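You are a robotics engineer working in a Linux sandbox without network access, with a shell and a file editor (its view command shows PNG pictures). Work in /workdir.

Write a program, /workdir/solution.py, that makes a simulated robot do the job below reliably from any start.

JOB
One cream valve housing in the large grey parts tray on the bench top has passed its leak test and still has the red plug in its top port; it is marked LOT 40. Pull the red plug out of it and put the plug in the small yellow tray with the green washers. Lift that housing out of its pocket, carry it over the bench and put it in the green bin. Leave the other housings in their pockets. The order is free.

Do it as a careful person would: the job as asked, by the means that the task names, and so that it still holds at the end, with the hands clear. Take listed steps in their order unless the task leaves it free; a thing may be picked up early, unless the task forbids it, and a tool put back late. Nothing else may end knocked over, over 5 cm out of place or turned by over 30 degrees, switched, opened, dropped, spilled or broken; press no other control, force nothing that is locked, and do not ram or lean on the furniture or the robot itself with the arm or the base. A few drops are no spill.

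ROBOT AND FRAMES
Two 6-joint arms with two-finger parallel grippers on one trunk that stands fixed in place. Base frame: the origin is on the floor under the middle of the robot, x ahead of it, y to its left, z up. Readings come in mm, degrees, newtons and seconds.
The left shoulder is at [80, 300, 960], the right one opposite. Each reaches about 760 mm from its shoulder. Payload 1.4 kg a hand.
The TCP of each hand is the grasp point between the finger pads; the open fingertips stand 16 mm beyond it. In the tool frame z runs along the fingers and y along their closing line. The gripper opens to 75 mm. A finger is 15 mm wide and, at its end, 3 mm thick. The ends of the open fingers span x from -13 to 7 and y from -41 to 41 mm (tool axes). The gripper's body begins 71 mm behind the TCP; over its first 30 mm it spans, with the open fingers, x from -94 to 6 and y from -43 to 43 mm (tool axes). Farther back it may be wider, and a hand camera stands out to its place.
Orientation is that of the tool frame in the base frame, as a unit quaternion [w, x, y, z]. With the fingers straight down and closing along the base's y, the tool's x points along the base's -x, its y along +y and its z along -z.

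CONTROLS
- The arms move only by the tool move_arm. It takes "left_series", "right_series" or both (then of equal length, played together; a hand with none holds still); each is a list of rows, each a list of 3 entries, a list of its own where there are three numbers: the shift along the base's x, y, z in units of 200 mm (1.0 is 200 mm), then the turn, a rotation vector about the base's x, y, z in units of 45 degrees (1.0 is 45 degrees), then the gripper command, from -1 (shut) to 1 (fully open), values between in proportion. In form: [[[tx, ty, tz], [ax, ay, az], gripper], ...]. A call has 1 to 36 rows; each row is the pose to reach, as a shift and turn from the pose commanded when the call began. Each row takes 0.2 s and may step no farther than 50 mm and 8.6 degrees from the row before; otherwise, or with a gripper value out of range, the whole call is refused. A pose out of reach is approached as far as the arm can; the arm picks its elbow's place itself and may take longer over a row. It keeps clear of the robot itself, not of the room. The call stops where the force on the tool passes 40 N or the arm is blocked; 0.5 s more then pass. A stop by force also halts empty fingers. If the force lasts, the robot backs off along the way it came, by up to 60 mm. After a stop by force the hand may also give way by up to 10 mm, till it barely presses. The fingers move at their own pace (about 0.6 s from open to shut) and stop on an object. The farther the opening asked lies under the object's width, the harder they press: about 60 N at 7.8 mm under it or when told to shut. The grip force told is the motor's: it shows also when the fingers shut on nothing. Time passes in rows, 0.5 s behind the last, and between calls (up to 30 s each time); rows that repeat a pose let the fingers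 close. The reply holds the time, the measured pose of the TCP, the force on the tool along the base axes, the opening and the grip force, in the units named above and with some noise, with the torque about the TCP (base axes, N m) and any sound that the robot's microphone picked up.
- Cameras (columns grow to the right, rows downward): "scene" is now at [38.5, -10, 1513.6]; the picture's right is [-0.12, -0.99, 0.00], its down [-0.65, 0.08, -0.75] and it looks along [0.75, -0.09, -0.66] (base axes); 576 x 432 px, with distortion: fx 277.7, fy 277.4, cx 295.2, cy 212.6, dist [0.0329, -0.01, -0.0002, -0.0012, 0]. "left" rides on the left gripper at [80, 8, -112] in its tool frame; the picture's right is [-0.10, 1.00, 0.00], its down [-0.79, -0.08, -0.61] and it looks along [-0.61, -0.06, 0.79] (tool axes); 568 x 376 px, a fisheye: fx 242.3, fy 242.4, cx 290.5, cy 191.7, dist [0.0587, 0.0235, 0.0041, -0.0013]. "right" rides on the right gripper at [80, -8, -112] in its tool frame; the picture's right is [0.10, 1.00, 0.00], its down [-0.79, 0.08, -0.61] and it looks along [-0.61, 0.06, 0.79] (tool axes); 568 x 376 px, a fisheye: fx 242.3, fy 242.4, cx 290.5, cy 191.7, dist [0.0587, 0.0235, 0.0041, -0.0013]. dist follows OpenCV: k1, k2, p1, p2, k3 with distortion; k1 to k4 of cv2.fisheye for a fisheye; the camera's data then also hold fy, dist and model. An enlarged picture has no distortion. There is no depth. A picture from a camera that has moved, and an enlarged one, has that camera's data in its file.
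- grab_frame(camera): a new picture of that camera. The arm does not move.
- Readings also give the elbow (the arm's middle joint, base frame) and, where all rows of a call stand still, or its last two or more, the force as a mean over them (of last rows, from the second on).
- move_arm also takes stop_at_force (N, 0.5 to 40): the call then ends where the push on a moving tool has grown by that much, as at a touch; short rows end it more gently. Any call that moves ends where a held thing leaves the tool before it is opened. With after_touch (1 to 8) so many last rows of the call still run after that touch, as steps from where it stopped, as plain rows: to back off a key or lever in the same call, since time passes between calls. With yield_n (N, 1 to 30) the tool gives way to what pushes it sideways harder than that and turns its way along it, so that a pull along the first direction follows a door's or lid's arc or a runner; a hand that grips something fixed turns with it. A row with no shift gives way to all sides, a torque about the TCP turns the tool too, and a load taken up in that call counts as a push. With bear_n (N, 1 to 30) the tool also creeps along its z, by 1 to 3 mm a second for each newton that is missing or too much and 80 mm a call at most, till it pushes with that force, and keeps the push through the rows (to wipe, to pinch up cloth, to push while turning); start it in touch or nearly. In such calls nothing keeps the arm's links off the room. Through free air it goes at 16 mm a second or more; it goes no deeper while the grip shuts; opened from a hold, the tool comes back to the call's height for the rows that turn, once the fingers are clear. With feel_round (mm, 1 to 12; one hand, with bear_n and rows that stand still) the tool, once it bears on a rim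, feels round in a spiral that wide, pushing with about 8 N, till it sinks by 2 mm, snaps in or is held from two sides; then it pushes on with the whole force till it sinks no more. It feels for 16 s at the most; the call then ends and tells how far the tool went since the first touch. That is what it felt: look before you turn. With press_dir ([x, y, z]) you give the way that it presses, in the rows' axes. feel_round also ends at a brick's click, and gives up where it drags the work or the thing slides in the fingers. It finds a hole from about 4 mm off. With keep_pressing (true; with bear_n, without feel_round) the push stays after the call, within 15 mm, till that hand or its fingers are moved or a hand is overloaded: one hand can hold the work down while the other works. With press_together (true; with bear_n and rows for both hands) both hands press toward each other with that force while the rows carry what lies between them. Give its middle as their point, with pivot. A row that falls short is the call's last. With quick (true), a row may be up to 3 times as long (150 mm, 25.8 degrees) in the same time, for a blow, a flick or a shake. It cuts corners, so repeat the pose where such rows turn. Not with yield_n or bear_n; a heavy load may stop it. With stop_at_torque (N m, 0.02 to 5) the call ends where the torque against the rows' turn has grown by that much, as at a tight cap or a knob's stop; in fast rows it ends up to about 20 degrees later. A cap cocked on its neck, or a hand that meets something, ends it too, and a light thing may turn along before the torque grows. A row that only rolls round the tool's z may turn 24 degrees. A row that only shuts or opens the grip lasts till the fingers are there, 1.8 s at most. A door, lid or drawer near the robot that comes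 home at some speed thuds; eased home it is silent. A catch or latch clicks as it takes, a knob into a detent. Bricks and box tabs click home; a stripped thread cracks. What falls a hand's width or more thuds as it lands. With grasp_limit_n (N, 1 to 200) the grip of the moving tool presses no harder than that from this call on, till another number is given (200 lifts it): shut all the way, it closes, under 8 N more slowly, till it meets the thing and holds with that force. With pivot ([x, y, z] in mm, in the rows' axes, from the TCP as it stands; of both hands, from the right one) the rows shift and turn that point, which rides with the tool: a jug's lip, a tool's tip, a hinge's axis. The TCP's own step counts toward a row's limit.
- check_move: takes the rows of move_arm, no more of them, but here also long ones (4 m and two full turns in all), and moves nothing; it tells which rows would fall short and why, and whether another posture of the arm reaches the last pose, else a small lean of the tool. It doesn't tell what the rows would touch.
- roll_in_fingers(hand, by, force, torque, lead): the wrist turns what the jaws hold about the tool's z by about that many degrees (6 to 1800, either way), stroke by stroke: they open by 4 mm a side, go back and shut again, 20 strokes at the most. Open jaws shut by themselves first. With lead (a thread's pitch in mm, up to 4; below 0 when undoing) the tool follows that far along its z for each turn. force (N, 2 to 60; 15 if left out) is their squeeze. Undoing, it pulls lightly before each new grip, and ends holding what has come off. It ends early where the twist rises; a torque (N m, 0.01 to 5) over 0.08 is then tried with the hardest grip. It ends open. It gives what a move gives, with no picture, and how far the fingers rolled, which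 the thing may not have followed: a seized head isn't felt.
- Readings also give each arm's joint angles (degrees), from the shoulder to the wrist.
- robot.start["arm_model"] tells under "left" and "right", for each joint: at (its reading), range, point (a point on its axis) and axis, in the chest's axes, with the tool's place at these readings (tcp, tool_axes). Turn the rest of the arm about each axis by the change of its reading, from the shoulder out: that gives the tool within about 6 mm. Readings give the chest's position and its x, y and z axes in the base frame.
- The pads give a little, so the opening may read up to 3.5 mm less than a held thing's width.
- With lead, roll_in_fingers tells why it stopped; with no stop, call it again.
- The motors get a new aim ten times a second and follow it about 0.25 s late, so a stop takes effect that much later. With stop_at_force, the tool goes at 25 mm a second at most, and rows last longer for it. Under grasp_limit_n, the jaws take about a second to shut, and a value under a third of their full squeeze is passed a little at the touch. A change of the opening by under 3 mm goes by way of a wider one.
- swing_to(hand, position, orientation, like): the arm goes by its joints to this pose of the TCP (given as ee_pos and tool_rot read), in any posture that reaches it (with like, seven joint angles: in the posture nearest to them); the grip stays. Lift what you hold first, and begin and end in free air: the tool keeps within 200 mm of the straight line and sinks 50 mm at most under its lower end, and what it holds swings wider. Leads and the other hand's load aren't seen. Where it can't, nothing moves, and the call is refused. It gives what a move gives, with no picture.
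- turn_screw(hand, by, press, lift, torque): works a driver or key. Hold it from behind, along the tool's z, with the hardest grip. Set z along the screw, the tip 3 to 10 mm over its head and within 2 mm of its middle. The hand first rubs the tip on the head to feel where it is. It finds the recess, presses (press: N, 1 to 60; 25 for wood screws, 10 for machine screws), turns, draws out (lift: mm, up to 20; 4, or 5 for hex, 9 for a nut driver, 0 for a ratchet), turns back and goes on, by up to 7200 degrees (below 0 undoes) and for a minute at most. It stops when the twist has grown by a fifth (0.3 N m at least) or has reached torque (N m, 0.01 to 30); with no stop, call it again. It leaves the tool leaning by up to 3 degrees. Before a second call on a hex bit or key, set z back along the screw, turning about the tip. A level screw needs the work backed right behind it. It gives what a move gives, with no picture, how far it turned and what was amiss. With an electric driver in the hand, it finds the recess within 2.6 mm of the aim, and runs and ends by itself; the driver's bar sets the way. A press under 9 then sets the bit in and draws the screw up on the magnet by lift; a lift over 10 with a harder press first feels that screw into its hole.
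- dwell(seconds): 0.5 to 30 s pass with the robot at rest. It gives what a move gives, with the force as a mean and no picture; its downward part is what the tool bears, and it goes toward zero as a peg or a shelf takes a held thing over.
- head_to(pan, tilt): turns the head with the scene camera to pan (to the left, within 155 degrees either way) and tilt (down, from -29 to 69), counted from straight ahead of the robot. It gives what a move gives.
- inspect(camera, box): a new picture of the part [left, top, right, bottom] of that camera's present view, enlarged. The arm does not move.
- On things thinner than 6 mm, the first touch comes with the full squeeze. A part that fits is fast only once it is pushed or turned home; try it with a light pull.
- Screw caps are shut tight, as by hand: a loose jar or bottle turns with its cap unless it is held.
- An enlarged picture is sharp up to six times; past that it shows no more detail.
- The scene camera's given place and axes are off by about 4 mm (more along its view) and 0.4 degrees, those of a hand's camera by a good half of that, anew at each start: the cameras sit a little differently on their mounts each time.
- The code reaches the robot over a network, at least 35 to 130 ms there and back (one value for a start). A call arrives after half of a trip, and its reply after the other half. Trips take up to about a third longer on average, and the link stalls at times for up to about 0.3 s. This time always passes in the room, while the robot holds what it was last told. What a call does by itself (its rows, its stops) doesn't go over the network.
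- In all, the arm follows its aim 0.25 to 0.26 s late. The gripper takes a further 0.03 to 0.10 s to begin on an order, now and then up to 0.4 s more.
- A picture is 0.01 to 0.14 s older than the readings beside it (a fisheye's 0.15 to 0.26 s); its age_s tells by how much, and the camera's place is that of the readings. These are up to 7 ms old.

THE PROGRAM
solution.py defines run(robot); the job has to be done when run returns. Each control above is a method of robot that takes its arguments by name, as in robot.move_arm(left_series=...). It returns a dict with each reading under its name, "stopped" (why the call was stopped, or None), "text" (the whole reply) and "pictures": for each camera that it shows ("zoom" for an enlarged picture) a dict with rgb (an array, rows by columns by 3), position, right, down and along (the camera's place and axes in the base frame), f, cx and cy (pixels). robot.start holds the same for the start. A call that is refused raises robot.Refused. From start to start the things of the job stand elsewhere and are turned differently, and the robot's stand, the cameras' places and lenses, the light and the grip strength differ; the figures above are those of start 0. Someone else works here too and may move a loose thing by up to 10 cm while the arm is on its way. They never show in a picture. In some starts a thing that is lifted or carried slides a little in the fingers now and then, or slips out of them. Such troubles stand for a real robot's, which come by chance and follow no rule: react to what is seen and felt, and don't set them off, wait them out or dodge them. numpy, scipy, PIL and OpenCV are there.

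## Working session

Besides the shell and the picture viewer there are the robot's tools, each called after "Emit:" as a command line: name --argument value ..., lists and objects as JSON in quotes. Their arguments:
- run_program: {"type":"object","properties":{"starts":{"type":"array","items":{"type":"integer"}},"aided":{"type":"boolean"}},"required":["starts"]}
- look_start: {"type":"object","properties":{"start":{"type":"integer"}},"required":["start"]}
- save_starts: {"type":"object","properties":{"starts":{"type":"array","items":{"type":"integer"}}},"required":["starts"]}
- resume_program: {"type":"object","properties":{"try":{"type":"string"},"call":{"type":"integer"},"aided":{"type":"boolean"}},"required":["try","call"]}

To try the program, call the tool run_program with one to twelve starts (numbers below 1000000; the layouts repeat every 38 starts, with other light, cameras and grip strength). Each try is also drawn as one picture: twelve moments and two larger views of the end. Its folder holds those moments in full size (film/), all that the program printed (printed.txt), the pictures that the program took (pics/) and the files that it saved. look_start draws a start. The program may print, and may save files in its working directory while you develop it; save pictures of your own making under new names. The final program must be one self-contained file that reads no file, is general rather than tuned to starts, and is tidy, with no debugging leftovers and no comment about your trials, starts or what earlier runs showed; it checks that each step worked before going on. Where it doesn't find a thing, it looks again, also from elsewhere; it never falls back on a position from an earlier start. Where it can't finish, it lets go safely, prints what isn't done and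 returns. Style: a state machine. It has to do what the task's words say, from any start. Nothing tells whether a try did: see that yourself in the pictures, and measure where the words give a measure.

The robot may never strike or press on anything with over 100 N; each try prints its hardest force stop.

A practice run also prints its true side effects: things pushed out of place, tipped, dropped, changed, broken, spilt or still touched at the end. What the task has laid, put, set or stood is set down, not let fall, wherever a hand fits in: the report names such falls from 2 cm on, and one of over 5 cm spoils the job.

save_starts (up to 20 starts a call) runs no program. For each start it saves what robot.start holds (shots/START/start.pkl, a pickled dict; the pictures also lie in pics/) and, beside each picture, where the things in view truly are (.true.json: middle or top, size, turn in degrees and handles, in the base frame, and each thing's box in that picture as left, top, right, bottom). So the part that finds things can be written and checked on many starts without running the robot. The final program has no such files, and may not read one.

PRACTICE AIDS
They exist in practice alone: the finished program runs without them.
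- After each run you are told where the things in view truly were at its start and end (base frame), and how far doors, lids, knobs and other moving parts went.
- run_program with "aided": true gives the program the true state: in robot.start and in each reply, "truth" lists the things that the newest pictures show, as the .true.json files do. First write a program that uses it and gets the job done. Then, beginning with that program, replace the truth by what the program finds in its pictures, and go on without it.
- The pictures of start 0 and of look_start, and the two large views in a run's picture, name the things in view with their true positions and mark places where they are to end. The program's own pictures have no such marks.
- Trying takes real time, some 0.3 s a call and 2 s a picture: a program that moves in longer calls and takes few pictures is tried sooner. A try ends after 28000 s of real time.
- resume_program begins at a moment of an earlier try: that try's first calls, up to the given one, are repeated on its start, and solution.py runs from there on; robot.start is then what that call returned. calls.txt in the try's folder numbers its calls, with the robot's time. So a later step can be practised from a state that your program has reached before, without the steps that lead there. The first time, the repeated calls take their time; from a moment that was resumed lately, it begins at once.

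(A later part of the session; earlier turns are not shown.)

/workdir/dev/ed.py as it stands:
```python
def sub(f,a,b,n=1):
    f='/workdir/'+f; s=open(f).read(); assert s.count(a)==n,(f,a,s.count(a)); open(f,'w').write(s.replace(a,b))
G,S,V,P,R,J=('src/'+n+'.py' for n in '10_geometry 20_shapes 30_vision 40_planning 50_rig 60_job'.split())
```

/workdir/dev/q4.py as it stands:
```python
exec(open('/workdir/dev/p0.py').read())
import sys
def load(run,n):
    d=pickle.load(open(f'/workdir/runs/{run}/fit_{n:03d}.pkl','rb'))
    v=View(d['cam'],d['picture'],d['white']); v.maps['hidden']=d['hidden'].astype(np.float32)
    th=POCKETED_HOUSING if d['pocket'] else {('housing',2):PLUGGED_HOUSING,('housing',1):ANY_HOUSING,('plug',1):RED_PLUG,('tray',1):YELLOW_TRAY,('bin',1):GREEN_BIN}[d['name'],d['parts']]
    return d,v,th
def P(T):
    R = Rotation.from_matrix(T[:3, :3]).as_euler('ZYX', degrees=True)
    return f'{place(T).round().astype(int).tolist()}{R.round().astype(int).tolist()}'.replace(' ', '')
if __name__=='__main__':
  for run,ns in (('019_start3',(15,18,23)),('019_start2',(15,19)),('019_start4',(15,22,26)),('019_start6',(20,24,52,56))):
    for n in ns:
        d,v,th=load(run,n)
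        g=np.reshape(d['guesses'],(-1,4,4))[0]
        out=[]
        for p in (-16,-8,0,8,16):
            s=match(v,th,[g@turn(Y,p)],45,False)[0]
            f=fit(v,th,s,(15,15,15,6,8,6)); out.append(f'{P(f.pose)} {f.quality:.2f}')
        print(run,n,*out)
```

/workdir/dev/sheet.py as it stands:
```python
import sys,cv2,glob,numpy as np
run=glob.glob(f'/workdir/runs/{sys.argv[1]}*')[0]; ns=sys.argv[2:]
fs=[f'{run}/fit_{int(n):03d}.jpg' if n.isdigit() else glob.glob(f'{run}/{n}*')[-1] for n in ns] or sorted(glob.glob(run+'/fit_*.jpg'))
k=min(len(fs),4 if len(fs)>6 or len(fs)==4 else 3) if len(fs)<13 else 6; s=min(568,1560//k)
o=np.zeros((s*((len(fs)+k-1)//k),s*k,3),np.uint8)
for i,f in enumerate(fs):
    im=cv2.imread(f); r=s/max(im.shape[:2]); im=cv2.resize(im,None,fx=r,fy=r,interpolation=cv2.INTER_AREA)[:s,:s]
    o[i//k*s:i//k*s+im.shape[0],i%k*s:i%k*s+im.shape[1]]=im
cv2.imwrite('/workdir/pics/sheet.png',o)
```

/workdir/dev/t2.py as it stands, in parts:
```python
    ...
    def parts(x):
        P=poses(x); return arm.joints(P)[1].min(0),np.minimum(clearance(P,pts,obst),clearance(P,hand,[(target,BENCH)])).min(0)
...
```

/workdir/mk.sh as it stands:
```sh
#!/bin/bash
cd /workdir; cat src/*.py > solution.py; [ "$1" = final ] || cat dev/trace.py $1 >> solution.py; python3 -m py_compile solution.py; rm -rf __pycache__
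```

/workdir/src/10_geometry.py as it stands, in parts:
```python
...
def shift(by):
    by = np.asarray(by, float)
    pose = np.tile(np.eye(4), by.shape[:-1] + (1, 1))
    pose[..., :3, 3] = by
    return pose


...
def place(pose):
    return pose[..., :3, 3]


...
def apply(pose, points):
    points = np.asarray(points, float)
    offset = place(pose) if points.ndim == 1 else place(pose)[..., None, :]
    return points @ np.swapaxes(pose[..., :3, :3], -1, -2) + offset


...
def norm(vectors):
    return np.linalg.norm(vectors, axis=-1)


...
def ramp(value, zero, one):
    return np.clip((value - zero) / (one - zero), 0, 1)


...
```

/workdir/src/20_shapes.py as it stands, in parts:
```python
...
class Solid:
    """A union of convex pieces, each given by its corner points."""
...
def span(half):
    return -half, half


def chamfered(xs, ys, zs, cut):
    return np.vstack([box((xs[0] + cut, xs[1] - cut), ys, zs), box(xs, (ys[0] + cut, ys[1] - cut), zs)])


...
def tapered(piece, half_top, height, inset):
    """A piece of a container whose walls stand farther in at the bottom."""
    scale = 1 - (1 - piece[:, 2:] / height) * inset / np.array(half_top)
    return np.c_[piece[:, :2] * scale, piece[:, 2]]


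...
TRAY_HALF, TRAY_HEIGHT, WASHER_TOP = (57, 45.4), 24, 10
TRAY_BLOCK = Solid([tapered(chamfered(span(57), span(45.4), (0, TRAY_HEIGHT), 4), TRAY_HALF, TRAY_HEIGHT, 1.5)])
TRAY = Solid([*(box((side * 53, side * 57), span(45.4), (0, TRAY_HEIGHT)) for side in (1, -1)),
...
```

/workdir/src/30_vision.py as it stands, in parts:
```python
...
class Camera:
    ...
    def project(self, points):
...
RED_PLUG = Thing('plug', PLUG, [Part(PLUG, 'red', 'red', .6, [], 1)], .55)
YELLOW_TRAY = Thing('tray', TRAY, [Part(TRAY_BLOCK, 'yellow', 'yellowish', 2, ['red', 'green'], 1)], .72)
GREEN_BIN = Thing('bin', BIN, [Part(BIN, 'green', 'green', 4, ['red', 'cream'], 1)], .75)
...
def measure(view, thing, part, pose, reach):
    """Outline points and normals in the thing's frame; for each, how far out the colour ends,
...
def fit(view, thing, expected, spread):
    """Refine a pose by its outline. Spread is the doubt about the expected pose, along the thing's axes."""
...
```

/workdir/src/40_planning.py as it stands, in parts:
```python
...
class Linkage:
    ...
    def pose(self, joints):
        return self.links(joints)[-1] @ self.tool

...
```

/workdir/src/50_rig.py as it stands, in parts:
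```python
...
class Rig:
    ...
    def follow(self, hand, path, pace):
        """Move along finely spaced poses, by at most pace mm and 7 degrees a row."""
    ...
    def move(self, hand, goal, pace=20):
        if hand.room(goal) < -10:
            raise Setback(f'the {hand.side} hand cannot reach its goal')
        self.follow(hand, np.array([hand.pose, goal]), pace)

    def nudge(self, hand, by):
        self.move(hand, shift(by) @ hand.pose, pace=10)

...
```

Emit:
run_program --starts '[19,20,21,22,23,24,25]' --aided true

```text
start 19: the program ran to its end; ended at 150 s after 161 calls; force stops 0; side effects: none; picture: runs/022_start19/film.png
truly, at the start (base frame, mm): valve housing middle [526.0, 163.0, 960.0], turned 0.0 degrees; red port plug middle [521.0, 163.0, 993.0], turned 0.0 degrees; yellow small parts tray middle [485.0, -51.0, 912.0], turned 25.0 degrees; green parts bin middle [506.0, -313.0, 962.0], turned 72.0 degrees; valve housing middle [526.0, 373.0, 960.0], turned 0.0 degrees; valve housing middle [526.0, 478.0, 960.0], turned 0.0 degrees; parts tray middle [575.0, 320.0, 911.0], turned 90.0 degrees; fibre sealing washer middle [449.0, -45.0, 905.0], turned 25.0 degrees; fibre sealing washer middle [505.0, -23.0, 908.0], turned 25.0 degrees; fibre sealing washer middle [485.0, -60.0, 905.0], turned 25.0 degrees; fibre sealing washer middle [465.0, -81.0, 908.0], turned 25.0 degrees; fibre sealing washer middle [463.0, -84.0, 905.0], turned 25.0 degrees; top spares drawer middle [567.0, -363.0, 762.0], slid to 0.0 (shut 0.0, open 400.0); top tool drawer middle [567.0, 82.0, 762.0], slid to 0.0 (shut 0.0, open 400.0); fibre sealing washer middle [521.0, -59.0, 905.0], turned 25.0 degrees
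truly, at the end (base frame, mm): valve housing middle [517.0, -315.0, 955.0], turned 161.0 degrees; red port plug middle [478.0, -51.0, 920.0], turned -52.0 degrees; yellow small parts tray middle [485.0, -51.0, 912.0], turned 25.0 degrees; green parts bin middle [506.0, -313.0, 962.0], turned 72.0 degrees; valve housing middle [526.0, 478.0, 960.0], turned 0.0 degrees; valve housing middle [525.0, 373.0, 960.0], turned 0.0 degrees; parts tray middle [574.0, 320.0, 911.0], turned 90.0 degrees
truly, parts that move: top spares drawer slides from 0 (shut) to 400 (open) mm: 0 at the start, 0 to 0 on the way, 0 at the end; top tool drawer slides from 0 (shut) to 400 (open) mm: 0 at the start, 0 to 0 on the way, 0 at the end; second tool drawer slides from 0 (shut) to 400 (open) mm: 0 at the start, 0 to 0 on the way, 0 at the end; parts scale tare button slides from 0 (shut) to 2 (open) mm: -0 at the start, -0 to -0 on the way, -0 at the end
Done: plug in the tray, housing in the bin

start 20: the program ran to its end; ended at 149 s after 154 calls; force stops 0; side effects: none; picture: runs/022_start20/film.png
truly, at the start (base frame, mm): valve housing middle [576.0, 163.0, 960.0], turned 0.0 degrees; red port plug middle [571.0, 163.0, 993.0], turned 0.0 degrees; yellow small parts tray middle [522.0, -31.0, 912.0], turned -54.0 degrees; green parts bin middle [575.0, -323.0, 962.0], turned -122.0 degrees; valve housing middle [576.0, 373.0, 960.0], turned 0.0 degrees; parts tray middle [625.0, 320.0, 911.0], turned 90.0 degrees; valve housing middle [576.0, 478.0, 960.0], turned 0.0 degrees; fibre sealing washer middle [520.0, -68.0, 905.0], turned -54.0 degrees; fibre sealing washer middle [486.0, -15.0, 905.0], turned -54.0 degrees; fibre sealing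 washer middle [489.0, -16.0, 908.0], turned -54.0 degrees; fibre sealing washer middle [513.0, -32.0, 905.0], turned -54.0 degrees; fibre sealing washer middle [522.0, 6.0, 905.0], turned -54.0 degrees; fibre sealing washer middle [553.0, -45.0, 908.0], turned -54.0 degrees; fibre sealing washer middle [557.0, -47.0, 905.0], turned -54.0 degrees; top tool drawer middle [617.0, 82.0, 762.0], slid to 0.0 (shut 0.0, open 400.0); top spares drawer middle [617.0, -363.0, 762.0], slid to 0.0 (shut 0.0, open 400.0)
truly, at the end (base frame, mm): valve housing middle [591.0, -322.0, 955.0], turned 154.0 degrees; red port plug middle [522.0, -25.0, 920.0], turned -67.0 degrees; yellow small parts tray middle [522.0, -31.0, 912.0], turned -54.0 degrees; green parts bin middle [575.0, -323.0, 962.0], turned -122.0 degrees; valve housing middle [576.0, 478.0, 960.0], turned 0.0 degrees; valve housing middle [575.0, 373.0, 960.0], turned 0.0 degrees; parts tray middle [625.0, 320.0, 911.0], turned 90.0 degrees
truly, parts that move: top tool drawer slides from 0 (shut) to 400 (open) mm: 0 at the start, 0 to 0 on the way, 0 at the end; top spares drawer slides from 0 (shut) to 400 (open) mm: 0 at the start, 0 to 0 on the way, 0 at the end; second spares drawer slides from 0 (shut) to 400 (open) mm: 0 at the start, 0 to 0 on the way, 0 at the end; second tool drawer slides from 0 (shut) to 400 (open) mm: 0 at the start, 0 to 0 on the way, 0 at the end; parts scale tare button slides from 0 (shut) to 2 (open) mm: -0 at the start, -0 to -0 on the way, -0 at the end
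Done: plug in the tray, housing in the bin

start 21: the program ran to its end; ended at 185 s after 183 calls; force stops 0; side effects: none; picture: runs/022_start21/film.png
truly, at the start (base frame, mm): valve housing middle [476.0, 113.0, 960.0], turned 0.0 degrees; red port plug middle [471.0, 113.0, 993.0], turned 0.0 degrees; yellow small parts tray middle [530.0, -68.0, 912.0], turned -102.0 degrees; green parts bin middle [516.0, -364.0, 962.0], turned -167.0 degrees; valve housing middle [476.0, 323.0, 960.0], turned 0.0 degrees; parts tray middle [525.0, 270.0, 911.0], turned 90.0 degrees; valve housing middle [476.0, 428.0, 960.0], turned 0.0 degrees; fibre sealing washer middle [541.0, -101.0, 908.0], turned -102.0 degrees; fibre sealing washer middle [523.0, -62.0, 905.0], turned -102.0 degrees; top spares drawer middle [517.0, -413.0, 762.0], slid to 0.0 (shut 0.0, open 400.0); fibre sealing washer middle [519.0, -34.0, 908.0], turned -102.0 degrees; fibre sealing washer middle [557.0, -43.0, 905.0], turned -102.0 degrees; top tool drawer middle [517.0, 32.0, 762.0], slid to 0.0 (shut 0.0, open 400.0); parts scale tare button middle [689.0, -280.0, 919.0], slid to -0.0 (shut 0.0, open 2.0); second spares drawer middle [511.0, -413.0, 589.0], slid to 0.0 (shut 0.0, open 400.0); second tool drawer middle [511.0, 32.0, 589.0], slid to 0.0 (shut 0.0, open 400.0)
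truly, at the end (base frame, mm): valve housing middle [523.0, -376.0, 955.0], turned 103.0 degrees; red port plug middle [531.0, -72.0, 920.0], turned -43.0 degrees; yellow small parts tray middle [530.0, -68.0, 912.0], turned -102.0 degrees; green parts bin middle [516.0, -364.0, 962.0], turned -167.0 degrees; valve housing middle [476.0, 428.0, 960.0], turned 0.0 degrees; valve housing middle [475.0, 323.0, 960.0], turned 0.0 degrees; parts tray middle [525.0, 270.0, 911.0], turned 90.0 degrees; top spares drawer middle [517.0, -413.0, 762.0], slid to 0.0 (shut 0.0, open 400.0)
truly, parts that move: top spares drawer slides from 0 (shut) to 400 (open) mm: 0 at the start, 0 to 0 on the way, 0 at the end; top tool drawer slides from 0 (shut) to 400 (open) mm: 0 at the start, 0 to 0 on the way, 0 at the end; parts scale tare button slides from 0 (shut) to 2 (open) mm: -0 at the start, -0 to -0 on the way, -0 at the end; second spares drawer slides from 0 (shut) to 400 (open) mm: 0 at the start, 0 to 0 on the way, 0 at the end; second tool drawer slides from 0 (shut) to 400 (open) mm: 0 at the start, 0 to 0 on the way, 0 at the end
Done: plug in the tray, housing in the bin

start 22: the program ran to its end; ended at 147 s after 150 calls; force stops 0; side effects: none; picture: runs/022_start22/film.png
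truly, at the start (base frame, mm): valve housing middle [526.0, 213.0, 960.0], turned 0.0 degrees; red port plug middle [521.0, 213.0, 993.0], turned 0.0 degrees; yellow small parts tray middle [521.0, 14.0, 912.0], turned -172.0 degrees; green parts bin middle [505.0, -199.0, 962.0], turned 168.0 degrees; valve housing middle [526.0, 423.0, 960.0], turned 0.0 degrees; parts tray middle [575.0, 370.0, 911.0], turned 90.0 degrees; top spares drawer middle [567.0, -313.0, 762.0], slid to 0.0 (shut 0.0, open 400.0); fibre sealing washer middle [489.0, 33.0, 905.0], turned -172.0 degrees; valve housing middle [526.0, 528.0, 960.0], turned 0.0 degrees; top tool drawer middle [567.0, 132.0, 762.0], slid to 0.0 (shut 0.0, open 400.0); fibre sealing washer middle [524.0, 22.0, 905.0], turned -172.0 degrees; fibre sealing washer middle [549.0, 36.0, 908.0], turned -172.0 degrees; fibre sealing washer middle [493.0, -7.0, 908.0], turned -172.0 degrees; fibre sealing washer middle [553.0, -3.0, 905.0], turned -172.0 degrees; second spares drawer middle [561.0, -313.0, 589.0], slid to 0.0 (shut 0.0, open 400.0); rubber stamp middle [700.0, -335.0, 939.0], turned -90.0 degrees
truly, at the end (base frame, mm): valve housing middle [515.0, -191.0, 955.0], turned -104.0 degrees; red port plug middle [508.0, 11.0, 919.0], turned -90.0 degrees; yellow small parts tray middle [521.0, 14.0, 912.0], turned -173.0 degrees; green parts bin middle [505.0, -199.0, 962.0], turned 168.0 degrees; valve housing middle [526.0, 528.0, 960.0], turned 0.0 degrees; valve housing middle [526.0, 423.0, 960.0], turned 0.0 degrees; parts tray middle [575.0, 370.0, 911.0], turned 90.0 degrees
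truly, parts that move: top spares drawer slides from 0 (shut) to 400 (open) mm: 0 at the start, 0 to 0 on the way, 0 at the end; top tool drawer slides from 0 (shut) to 400 (open) mm: 0 at the start, 0 to 0 on the way, 0 at the end; second spares drawer slides from 0 (shut) to 400 (open) mm: 0 at the start, 0 to 0 on the way, 0 at the end; second tool drawer slides from 0 (shut) to 400 (open) mm: 0 at the start, 0 to 0 on the way, 0 at the end; parts scale tare button slides from 0 (shut) to 2 (open) mm: -0 at the start, -0 to -0 on the way, -0 at the end
Done: plug in the tray, housing in the bin

start 23: the program ran to its end; ended at 267 s after 261 calls; force stops 0; side effects: none; picture: runs/022_start23/film.png
truly, at the start (base frame, mm): valve housing middle [576.0, 162.0, 960.0], turned 0.0 degrees; red port plug middle [571.0, 162.0, 993.0], turned 0.0 degrees; yellow small parts tray middle [607.0, -89.0, 912.0], turned -123.0 degrees; green parts bin middle [580.0, -312.0, 962.0], turned 5.0 degrees; valve housing middle [576.0, 372.0, 960.0], turned 0.0 degrees; parts tray middle [625.0, 320.0, 911.0], turned 90.0 degrees; valve housing middle [576.0, 477.0, 960.0], turned 0.0 degrees; top tool drawer middle [617.0, 82.0, 762.0], slid to 0.0 (shut 0.0, open 400.0); fibre sealing washer middle [572.0, -101.0, 905.0], turned -123.0 degrees; top spares drawer middle [617.0, -363.0, 762.0], slid to 0.0 (shut 0.0, open 400.0); fibre sealing washer middle [605.0, -123.0, 908.0], turned -123.0 degrees; fibre sealing washer middle [602.0, -81.0, 905.0], turned -123.0 degrees; fibre sealing washer middle [609.0, -53.0, 908.0], turned -123.0 degrees; fibre sealing washer middle [641.0, -75.0, 905.0], turned -123.0 degrees; second tool drawer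 middle [611.0, 82.0, 589.0], slid to 0.0 (shut 0.0, open 400.0); second spares drawer middle [611.0, -363.0, 589.0], slid to 0.0 (shut 0.0, open 400.0)
truly, at the end (base frame, mm): valve housing middle [599.0, -331.0, 956.0], turned -106.0 degrees; red port plug middle [611.0, -89.0, 920.0], turned -77.0 degrees; yellow small parts tray middle [607.0, -89.0, 912.0], turned -123.0 degrees; green parts bin middle [579.0, -312.0, 962.0], turned 5.0 degrees; valve housing middle [576.0, 478.0, 960.0], turned 0.0 degrees; valve housing middle [576.0, 373.0, 960.0], turned 0.0 degrees; parts tray middle [625.0, 320.0, 911.0], turned 90.0 degrees
truly, parts that move: top tool drawer slides from 0 (shut) to 400 (open) mm: 0 at the start, 0 to 0 on the way, 0 at the end; top spares drawer slides from 0 (shut) to 400 (open) mm: 0 at the start, 0 to 0 on the way, 0 at the end; second tool drawer slides from 0 (shut) to 400 (open) mm: 0 at the start, 0 to 0 on the way, 0 at the end; second spares drawer slides from 0 (shut) to 400 (open) mm: 0 at the start, 0 to 0 on the way, 0 at the end; parts scale tare button slides from 0 (shut) to 2 (open) mm: -0 at the start, -0 to -0 on the way, -0 at the end
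pick_housing: the housing slipped out of the left hand
stow_housing: the right hand cannot reach its goal
Done: plug in the tray, housing in the bin

start 24: the program ran to its end; ended at 142 s after 141 calls; force stops 0; side effects: none; picture: runs/022_start24/film.png
truly, at the start (base frame, mm): valve housing middle [526.0, 213.0, 960.0], turned 0.0 degrees; red port plug middle [521.0, 213.0, 993.0], turned 0.0 degrees; yellow small parts tray middle [453.0, 29.0, 912.0], turned -51.0 degrees; green parts bin middle [514.0, -252.0, 962.0], turned -6.0 degrees; valve housing middle [526.0, 423.0, 960.0], turned 0.0 degrees; fibre sealing washer middle [450.0, 66.0, 905.0], turned -51.0 degrees; parts tray middle [575.0, 370.0, 911.0], turned 90.0 degrees; fibre sealing washer middle [416.0, 43.0, 905.0], turned -51.0 degrees; fibre sealing washer middle [419.0, 42.0, 908.0], turned -51.0 degrees; top spares drawer middle [567.0, -313.0, 762.0], slid to 0.0 (shut 0.0, open 400.0); fibre sealing washer middle [444.0, 27.0, 905.0], turned -51.0 degrees; valve housing middle [526.0, 528.0, 960.0], turned 0.0 degrees; top tool drawer middle [567.0, 132.0, 762.0], slid to 0.0 (shut 0.0, open 400.0); fibre sealing washer middle [485.0, 17.0, 908.0], turned -51.0 degrees; fibre sealing washer middle [454.0, -8.0, 905.0], turned -51.0 degrees; second spares drawer middle [561.0, -313.0, 589.0], slid to 0.0 (shut 0.0, open 400.0)
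truly, at the end (base frame, mm): valve housing middle [521.0, -254.0, 955.0], turned -105.0 degrees; red port plug middle [460.0, 29.0, 919.0], turned -49.0 degrees; yellow small parts tray middle [453.0, 29.0, 912.0], turned -51.0 degrees; green parts bin middle [514.0, -252.0, 962.0], turned -6.0 degrees; valve housing middle [526.0, 528.0, 960.0], turned 0.0 degrees; valve housing middle [526.0, 423.0, 960.0], turned 0.0 degrees; parts tray middle [575.0, 370.0, 911.0], turned 90.0 degrees
truly, parts that move: top spares drawer slides from 0 (shut) to 400 (open) mm: 0 at the start, 0 to 0 on the way, 0 at the end; top tool drawer slides from 0 (shut) to 400 (open) mm: 0 at the start, 0 to 0 on the way, 0 at the end; second spares drawer slides from 0 (shut) to 400 (open) mm: 0 at the start, 0 to 0 on the way, 0 at the end; second tool drawer slides from 0 (shut) to 400 (open) mm: 0 at the start, 0 to 0 on the way, 0 at the end; parts scale tare button slides from 0 (shut) to 2 (open) mm: -0 at the start, -0 to -0 on the way, -0 at the end
Done: plug in the tray, housing in the bin

start 25: the program ran to its end; ended at 152 s after 153 calls; force stops 0; side effects: none; picture: runs/022_start25/film.png
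truly, at the start (base frame, mm): valve housing middle [576.0, 163.0, 960.0], turned 0.0 degrees; red port plug middle [571.0, 163.0, 993.0], turned 0.0 degrees; yellow small parts tray middle [586.0, 5.0, 912.0], turned 149.0 degrees; green parts bin middle [575.0, -238.0, 962.0], turned -114.0 degrees; valve housing middle [576.0, 373.0, 960.0], turned 0.0 degrees; parts tray middle [625.0, 320.0, 911.0], turned 90.0 degrees; valve housing middle [576.0, 478.0, 960.0], turned 0.0 degrees; fibre sealing washer middle [573.0, 40.0, 905.0], turned 149.0 degrees; fibre sealing washer middle [552.0, 6.0, 908.0], turned 149.0 degrees; top tool drawer middle [617.0, 82.0, 762.0], slid to 0.0 (shut 0.0, open 400.0); top spares drawer middle [617.0, -363.0, 762.0], slid to 0.0 (shut 0.0, open 400.0); fibre sealing washer middle [594.0, 10.0, 905.0], turned 149.0 degrees; fibre sealing washer middle [622.0, 4.0, 908.0], turned 149.0 degrees; fibre sealing washer middle [601.0, -29.0, 905.0], turned 149.0 degrees; second tool drawer middle [611.0, 82.0, 589.0], slid to 0.0 (shut 0.0, open 400.0); second spares drawer middle [611.0, -363.0, 589.0], slid to 0.0 (shut 0.0, open 400.0)
truly, at the end (base frame, mm): valve housing middle [589.0, -237.0, 956.0], turned 152.0 degrees; red port plug middle [575.0, 20.0, 920.0], turned -117.0 degrees; yellow small parts tray middle [586.0, 5.0, 912.0], turned 149.0 degrees; green parts bin middle [575.0, -238.0, 962.0], turned -114.0 degrees; valve housing middle [576.0, 478.0, 960.0], turned 0.0 degrees; valve housing middle [575.0, 373.0, 960.0], turned 0.0 degrees; parts tray middle [624.0, 320.0, 911.0], turned 90.0 degrees
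truly, parts that move: top tool drawer slides from 0 (shut) to 400 (open) mm: 0 at the start, 0 to 0 on the way, 0 at the end; top spares drawer slides from 0 (shut) to 400 (open) mm: 0 at the start, 0 to 0 on the way, 0 at the end; second tool drawer slides from 0 (shut) to 400 (open) mm: 0 at the start, 0 to 0 on the way, 0 at the end; second spares drawer slides from 0 (shut) to 400 (open) mm: 0 at the start, 0 to 0 on the way, 0 at the end; parts scale tare button slides from 0 (shut) to 2 (open) mm: -0 at the start, -0 to -0 on the way, -0 at the end
Done: plug in the tray, housing in the bin
```

```bash
cd /workdir; grep -c FAIL runs/022*/trace.txt | tr '\n' ' '; grep -h MOVED runs/022*/trace.txt; grep -A60 "STATE stow_housing" runs/022_start23/trace.txt | grep -v "see scene" | cut -c1-170 | head -40; grep -B3 -A12 "slipped" runs/022_start23/trace.txt | cut -c1-150; grep -n -B1 -A1 -i "left the\|leaves\|slip" runs/022_start23/calls.txt | cut -c1-300 | head
```

```text
runs/022_start19/trace.txt:0 runs/022_start20/trace.txt:0 runs/022_start21/trace.txt:9 runs/022_start22/trace.txt:0 runs/022_start23/trace.txt:4 runs/022_start24/trace.txt:0 runs/022_start25/trace.txt:0 168  173.8 STATE stow_housing
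168  173.8   descent 15.4 [0,1,74][-101,-27,24]
169  178.5   travel right [509,-345,1203][-86,-3,-135] [6, 4, -12, 0, 2, 2]
171  179.6   see right housing OK [555,-309,1136][-105,-25,49] [0.85, 0.66, 0.46, 0.48] 0.85 d [-1, 0, -6, 0, 0, 1] ([551.0, -308.0, 1138.0], -106.0, 56)
171  179.6   held right [60,1,44][-1,29,178] 26.7
173  181.0   see right bin OK [561,-309,873][4,5,1] [0.84, 0.69] 0.84 d [-19, 9, -21, 1, 5, 0] ([580.0, -312.0, 962.0], 5.0, 0)
173  181.0   descent 15.8 [-7,10,76][-104,-29,25]
178  185.7   see right bin OK [564,-306,873][4,4,2] [0.99] 0.99 d [3, 3, 0, 1, 0, 0] ([580.0, -312.0, 962.0], 5.0, 0)
181  188.6   see right bin OK [565,-307,880][4,5,2] [0.94] 0.94 d [1, -1, 6, 0, 1, 0] ([580.0, -312.0, 962.0], 5.0, 0)
184  191.5   see right bin OK [566,-310,885][4,5,2] [0.93] 0.93 d [2, -3, 6, 0, 0, 0] ([580.0, -312.0, 962.0], 5.0, 0)
192  199.3 SETBACK in settle the right hand cannot reach its goal
192  199.3 STATE recover
195  203.8 STATE survey
196  208.0   travel right [478,-26,1053][-148,42,174] [-2, -6, 12, -4, 0, -2]
208  217.5   travel left [370,160,1120][165,35,180] [-3, -1, 2, 0, 0, 0]
212  219.9   see left bin FAIL [582,-343,905][-1,0,0] [0.46, 0.44, 0.27, 0.36] 0.46 d [-22, 24, 5, 0, 0, -1] ([579.0, -312.0, 962.0], 5.0, 0)
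213  222.6   travel left [290,490,1130][-165,50,-180] [2, 0, 2, 0, 1, 0]
216  223.8   stowed? plug True
216  223.8 STATE stow_housing
216  223.8   descent 15.6 [-6,1,76][-104,-29,25]
217  228.2   travel right [513,-341,1209][-90,-5,-133] [5, 9, -9, 2, 3, 2]
219  229.3   see right housing OK [565,-301,1149][-110,-23,50] [0.88, 0.6, 0.53, 0.43] 0.88 d [0, 0, -1, 1, 0, -1] ([565.0, -298.0, 1168.0], -112.0, 58)
219  229.3   held right [61,1,45][0,29,179] 26.3
221  230.8   see right bin OK [559,-310,876][4,5,2] [0.95, 0.7] 0.95 d [-21, 8, -18, 2, 5, -1] ([579.0, -312.0, 962.0], 5.0, 0)
221  230.8   descent 16.0 [0,1,76][-103,-29,26]
225  235.0   see right bin OK [559,-310,873][4,5,1] [0.86] 0.86 d [1, 0, -3, 0, 0, 0] ([579.0, -312.0, 962.0], 5.0, 0)
229  238.8   see right bin OK [562,-311,880][4,6,2] [0.93] 0.93 d [3, -1, 6, 1, 1, 0] ([579.0, -312.0, 962.0], 5.0, 0)
232  241.5   see right bin OK [564,-313,887][4,6,2] [0.97] 0.97 d [2, -2, 7, 0, 0, 0] ([579.0, -312.0, 962.0], 5.0, 0)
241  250.3   settle right [-1.7  0.3  0.6  0.  -0.4  0.1] room -4
248  256.1   lowered 18.8 of 20
249  257.4   grip right 40 40.4 [552,-352,1007][-87,-1,-164]
252  261.7 STATE survey
253  265.5   travel right [290,-490,1130][165,50,180] [-3, -1, 6, -1, 1, 0]
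259  265.5   stowed? housing True
261  265.5   stowed? plug True
261  265.5 STATE report
 22   20.7   see left housing OK [562,160,983][3,-3,1] [0.71, 0.53, 0.71, 0.52] 0.71 d [0, 5, -3, 0, -1, 2] ([576.0, 162.0, 960.0], 0.0, 0)
 26   25.2   settle left [ 0.7 -0.4  0.3 -0.2  0.   0.2] room 129
 27   26.6   grip left 0 37.2 [508,157,998][179,71,176]
 28   26.6 SETBACK in call the housing slipped out of the left hand
 28   26.6 STATE recover
 29   30.5 STATE survey
 30   33.2   travel left [290,490,1130][-165,50,-180] [3, 3, 1, -1, 0, 0]
 32   33.2   see scene tray OK [610,-94,891][56,0,1] [1.0, 1.0, 1.0, 1.0] 1.0 d [7, -1, -9, 1, 0, 56] ([607.0, -89.0, 912.0], -123.0, 0)
 34   33.2   see scene bin OK [580,-318,894][4,0,0] [0.98, 0.92, 0.98, 0.92] 0.98 d [-1, -2, -6, 0, 0, 4] ([580.0, -312.0, 962.0], 5.0, 0)
 36   33.2   stowed? housing False
 37   33.2   see scene housing FAIL [351,644,977][66,-47,-174] [0.31, 0.31, 0.34, 0.39] 0.42 d [0, -1, 25, -118, -80, -48]
 38   33.2   see scene housing FAIL [303,538,986][-95,90,24] [0.15, 0.12, 0.11, 0.12] 0.18 d [32, -4, 34, 90, 52, -90]
 39   33.2   see scene housing OK [569,157,963][-1,1,0] [0.96, 0.52, 0.5, 0.44] 0.96 d [8, 6, -10, 0, 1, -1] ([577.0, 163.0, 960.0], 0.0, 0)
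 39   33.2   loose? housing [557,154,975][-1,1,0]
 39   33.2 STATE pick_housing
 39   33.2   pick left 9.0 [-54,0,17][180,68,180] 75
```

```bash
cd /workdir && python3 - <<'E'
exec(open('/workdir/dev/ed.py').read())
sub(R,"self.move(hand, shift(by) @ hand.pose, pace=10)","self.follow(hand, np.array([hand.pose, shift(by) @ hand.pose]), 10)")
E
grep -E "FAIL|scene bin|STATE" runs/022_start21/trace.txt | cut -c1-170; python3 dev/sheet.py 022_start21 $(grep -E "FAIL" runs/022_start21/trace.txt | head -3 | awk '{print $1}')
```

```text
  0    0.0 STATE begin
  2    2.8 STATE survey
  7    9.0   see scene tray FAIL [522,-64,905][78,0,0] [0.69, 0.69, 0.7, 0.7] 0.7 d [-6, 3, 5, 0, 0, 78] ([530.0, -68.0, 912.0], -102.0, 0)
 10   10.8   see scene tray FAIL [522,-64,904][79,0,0] [0.69, 0.69, 0.69, 0.69] 0.69 d [-6, 6, 4, 0, 0, 79] ([530.0, -68.0, 912.0], -102.0, 0)
 13   12.8   see scene tray FAIL [522,-64,906][79,0,0] [0.69, 0.69, 0.7, 0.7] 0.7 d [-10, 1, 6, 0, 0, 79] ([530.0, -68.0, 912.0], -102.0, 0)
 16   14.6   see scene tray FAIL [521,-64,905][78,0,0] [0.69, 0.69, 0.69, 0.69] 0.69 d [-9, 4, 5, 0, 0, 78] ([530.0, -68.0, 912.0], -102.0, 0)
 19   16.4   see scene tray FAIL [522,-64,905][79,0,0] [0.7, 0.7, 0.69, 0.69] 0.7 d [-7, 6, 5, 0, 0, 79] ([530.0, -68.0, 912.0], -102.0, 0)
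 28   25.4   see scene bin OK [520,-363,894][-167,0,0] [1.0, 1.0, 0.79, 0.31] 1.0 d [-7, 12, -6, 0, 0, -167] ([516.0, -364.0, 962.0], -167.0, 0)
 30   25.4 STATE pick_housing
 43   41.6 STATE pull_plug
 76   73.7 STATE stow_plug
102  101.9 STATE survey
105  105.3   see scene tray FAIL [522,-64,904][78,0,0] [0.7, 0.7, 0.7, 0.7] 0.7 d [-6, 7, 4, 0, 0, 78] ([530.0, -68.0, 912.0], -102.0, 0)
111  108.8   see scene bin OK [520,-363,894][-167,0,0] [1.0, 0.79, 1.0, 0.32] 1.0 d [-7, 12, -6, 0, 0, -167] ([516.0, -364.0, 962.0], -167.0, 0)
113  108.8 STATE hand_over
138  141.4 STATE stow_housing
166  175.4 STATE survey
169  178.6   see scene tray FAIL [522,-64,904][78,0,0] [0.7, 0.7, 0.7, 0.7] 0.7 d [-3, 6, 4, 0, 0, 78] ([530.0, -68.0, 912.0], -102.0, 0)
172  180.3   see scene tray FAIL [521,-64,904][78,0,0] [0.69, 0.69, 0.69, 0.69] 0.69 d [-4, 8, 4, 0, 0, 78] ([530.0, -68.0, 912.0], -102.0, 0)
175  182.3   see scene tray FAIL [523,-64,906][79,0,0] [0.7, 0.7, 0.7, 0.7] 0.7 d [22, 7, 6, 0, 0, 79] ([530.0, -68.0, 912.0], -102.0, 0)
179  184.3   see scene bin OK [520,-363,894][-167,0,0] [1.0, 1.0, 0.79, 0.31] 1.0 d [-8, 13, -6, 0, 0, -167] ([516.0, -364.0, 962.0], -167.0, 0)
183  184.3 STATE report
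```

View /workdir/pics/sheet.png

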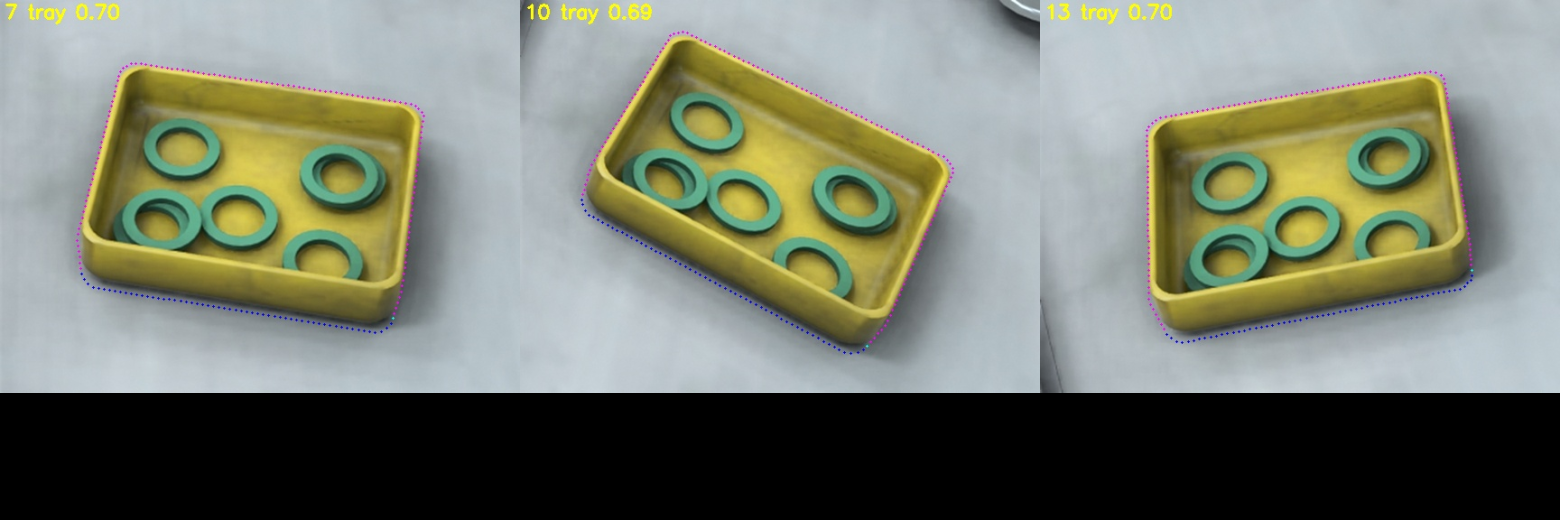

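```bash
cd /workdir && cat > dev/q10.py <<'E'
__name__='x'; exec(open('/workdir/dev/q4.py').read())
np.set_printoptions(precision=2)
res={}
VAR=[(.06,.26),(.1,.35),(.12,.45),(.15,.6),(.2,.5)]
for f in sorted(glob.glob('/workdir/runs/0[12]*/fit_*.pkl')):
    run,n=f.split('/')[-2],int(f[-7:-4])
    d=pickle.load(open(f,'rb'))
    if d['name']!='tray' or d['q']<.5 or (d['cam']=='scene' and n>12): continue
    d,v,th=load(run,n)
    image = cv2.GaussianBlur(d['picture']['rgb'].astype(np.float32), (0, 0), .7); white=d['white']
    r, g, b = np.moveaxis(np.minimum(image / white, 255 / white.max()), -1, 0).astype(np.float32)
    top = np.maximum.reduce([r, g, b]) + 8; warm, redder = (np.minimum(r, g) - b) / top, (r - g) / top
    row=[]
    for lo,hi in VAR:
        v.maps['yellowish']=ramp(warm,lo,hi)*ramp(redder,.35,.28)
        s=fit(v,th,d['pose'],d['args'][0][1]); row.append(s.quality)
    res.setdefault(d['cam'],[]).append(row)
    if min(row)<.8: print(run,n,d['cam'],np.array(row))
for k,q in res.items(): q=np.array(q); print(k,len(q),q.mean(0),np.percentile(q,10,axis=0),q.min(0))
E
python3 dev/q10.py | tail -40
```

```text
019_start2 7 scene [0.94 0.92 0.77 0.69 0.66]
019_start2 67 right [1.   1.   0.97 0.79 0.87]
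019_start2 73 right [1.   1.   0.92 0.79 0.88]
019_start6 7 scene [0.66 0.65 0.65 0.64 0.65]
019_start6 10 scene [0.71 0.67 0.66 0.63 0.66]
020_start10 73 right [1.   0.99 0.8  0.75 0.78]
020_start10 77 right [1.   1.   0.81 0.74 0.76]
020_start10 80 right [0.99 0.99 0.86 0.74 0.77]
020_start12 79 right [1.   1.   0.9  0.8  0.93]
020_start13 75 right [1.   0.99 0.93 0.72 0.73]
020_start13 80 right [1.   0.98 0.96 0.7  0.72]
020_start13 84 right [0.99 0.97 0.93 0.72 0.71]
020_start9 132 right [1.   1.   0.99 0.73 0.96]
020_start9 136 right [1.   1.   0.83 0.7  0.81]
020_start9 140 right [0.99 0.94 0.77 0.66 0.73]
020_start9 143 right [0.97 0.86 0.78 0.66 0.73]
021_start14 7 scene [1.   0.91 0.81 0.49 0.72]
021_start14 77 right [1.   0.99 0.84 0.72 0.77]
021_start14 80 right [1.   0.95 0.78 0.71 0.73]
021_start14 86 right [1.   0.94 0.77 0.67 0.7 ]
021_start14 92 right [1.   0.91 0.76 0.66 0.7 ]
021_start17 68 right [0.99 0.92 0.87 0.62 0.63]
021_start17 71 right [0.99 0.93 0.88 0.68 0.72]
021_start18 65 right [1.   1.   0.96 0.73 0.81]
021_start18 70 right [1.   1.   0.92 0.68 0.75]
021_start18 74 right [1.   1.   0.95 0.76 0.8 ]
022_start21 7 scene [0.69 0.68 0.68 0.65 0.66]
022_start21 10 scene [0.69 0.67 0.67 0.65 0.65]
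022_start21 87 right [1.   0.99 0.94 0.7  0.92]
022_start21 91 right [0.99 0.99 0.87 0.66 0.87]
022_start21 95 right [1.   0.99 0.81 0.71 0.81]
022_start22 67 right [1.   1.   0.96 0.73 0.92]
022_start22 73 right [1.   0.99 0.95 0.68 0.9 ]
022_start23 104 right [0.99 0.99 0.99 0.72 0.78]
022_start23 109 right [1.   1.   0.97 0.72 0.79]
022_start23 113 right [1.   1.   0.98 0.73 0.8 ]
022_start23 116 right [1.   1.   0.99 0.75 0.82]
scene 35 [0.93 0.92 0.9  0.84 0.88] [0.7  0.68 0.67 0.64 0.66] [0.66 0.65 0.65 0.49 0.65]
right 112 [1.   0.98 0.94 0.84 0.89] [0.99 0.95 0.84 0.69 0.74] [0.97 0.84 0.76 0.62 0.63]
left 1 [0.98 0.99 0.98 0.85 0.95] [0.98 0.99 0.98 0.85 0.95] [0.98 0.99 0.98 0.85 0.95]
```

```bash
cd /workdir && python3 - <<'E'
__name__='x'; exec(open('/workdir/dev/q4.py').read())
np.set_printoptions(precision=2)
for run,n in (('022_start21',7),('019_start6',7)):
    d,v,th=load(run,n); Pn,N,o,c,vis=measure(v,th,th.parts[0],d['pose'],2)
    low=Pn[:,2]<1; print(run,'bottom off',np.percentile(o[low],[10,50,90]),'clear',np.percentile(c[low],[10,50,90]),'top off',np.percentile(o[~low],[10,50,90]),np.percentile(c[~low],[10,50,90]))
    u=v.project(apply(d['pose'],Pn[low][20])).astype(int); print(v.maps['yellowish'][u[1]-20:u[1]+10:2,u[0]]); print(d['picture']['rgb'][u[1]-20:u[1]+10:3,u[0]].tolist(), v.focal[0]/norm(place(v.pose)-place(d['pose'])))
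E
```

```text
022_start21 bottom off [-3.   -2.83 -2.7 ] clear [0. 0. 0.] top off [-1.15  0.05  0.18] [1. 1. 1.]
[1.   1.   1.   1.   1.   0.37 0.   0.   0.   0.   0.   0.   0.   0.   0.  ]
[[102, 95, 44], [97, 91, 44], [81, 77, 39], [65, 65, 50], [55, 59, 59], [78, 83, 85], [101, 107, 110], [116, 123, 125], [125, 134, 136], [130, 139, 143]] 2.988558478224536
019_start6 bottom off [-2.98 -2.77  0.28] clear [0. 0. 1.] top off [-1.37  0.03  0.24] [1. 1. 1.]
[1.   1.   1.   1.   1.   0.51 0.   0.   0.   0.   0.   0.   0.   0.   0.  ]
[[106, 93, 40], [100, 87, 38], [86, 76, 35], [67, 60, 40], [57, 55, 52], [69, 68, 67], [86, 87, 85], [107, 106, 105], [124, 124, 121], [140, 140, 138]] 3.0409679002196683
```

```bash
cd /workdir && cat > dev/q11.py <<'E'
__name__='x'; exec(open('/workdir/dev/q4.py').read())
np.set_printoptions(precision=2)
res={}
VAR=[(57,45.4,1.5),(57,45.4,3),(57,45.4,4),(57,45.4,5),(56.5,45,3.5)]
TH=[YELLOW_TRAY._replace(parts=[YELLOW_TRAY.parts[0]._replace(solid=Solid([tapered(chamfered(span(a), span(b), (0, TRAY_HEIGHT), 4), (a,b), TRAY_HEIGHT, t)]))]) for a,b,t in VAR]
for f in sorted(glob.glob('/workdir/runs/0[12]*/fit_*.pkl')):
    run,n=f.split('/')[-2],int(f[-7:-4])
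    d=pickle.load(open(f,'rb'))
    if d['name']!='tray' or d['q']<.5 or (d['cam']=='scene' and n>12): continue
    d,v,th=load(run,n); ss=[fit(v,t,d['pose'],LEV if d['cam']=='scene' else d['args'][0][1]) for t in TH for LEV in [(20,20,8,.5,.5,10)]]
    res.setdefault(d['cam'],[]).append([[s.quality for s in ss],[s.pose[2,3]-900 for s in ss]])
for k,q in res.items(): q=np.array(q); print(k,len(q),q[:,0].mean(0),np.percentile(q[:,0],10,axis=0),q[:,0].min(0),'z',q[:,1].mean(0))
E
python3 dev/q11.py
```

```text
scene 35 [0.9  0.95 0.97 0.96 0.95] [0.68 0.83 0.85 0.87 0.82] [0.66 0.67 0.82 0.81 0.81] z [-1.1   2.87  4.76  7.73  6.74]
right 112 [1.   0.99 0.97 0.95 0.98] [0.99 0.98 0.95 0.92 0.96] [0.97 0.93 0.89 0.81 0.9 ] z [0.1  0.97 1.57 2.12 2.13]
left 1 [0.98 0.97 0.95 0.94 0.96] [0.98 0.97 0.95 0.94 0.96] [0.98 0.97 0.95 0.94 0.96] z [-14.59 -11.9   -9.99  -8.09  -9.19]
```

```bash
cd /workdir && python3 - <<'E'
exec(open('/workdir/dev/ed.py').read())
sub(S,"TRAY_HALF, TRAY_HEIGHT, 1.5)","TRAY_HALF, TRAY_HEIGHT, 4)")
sub(V,"['red', 'green'], 1)], .72)","['red', 'green'], 1)], .7)")
E
./mk.sh
```

```text
(no output)
```

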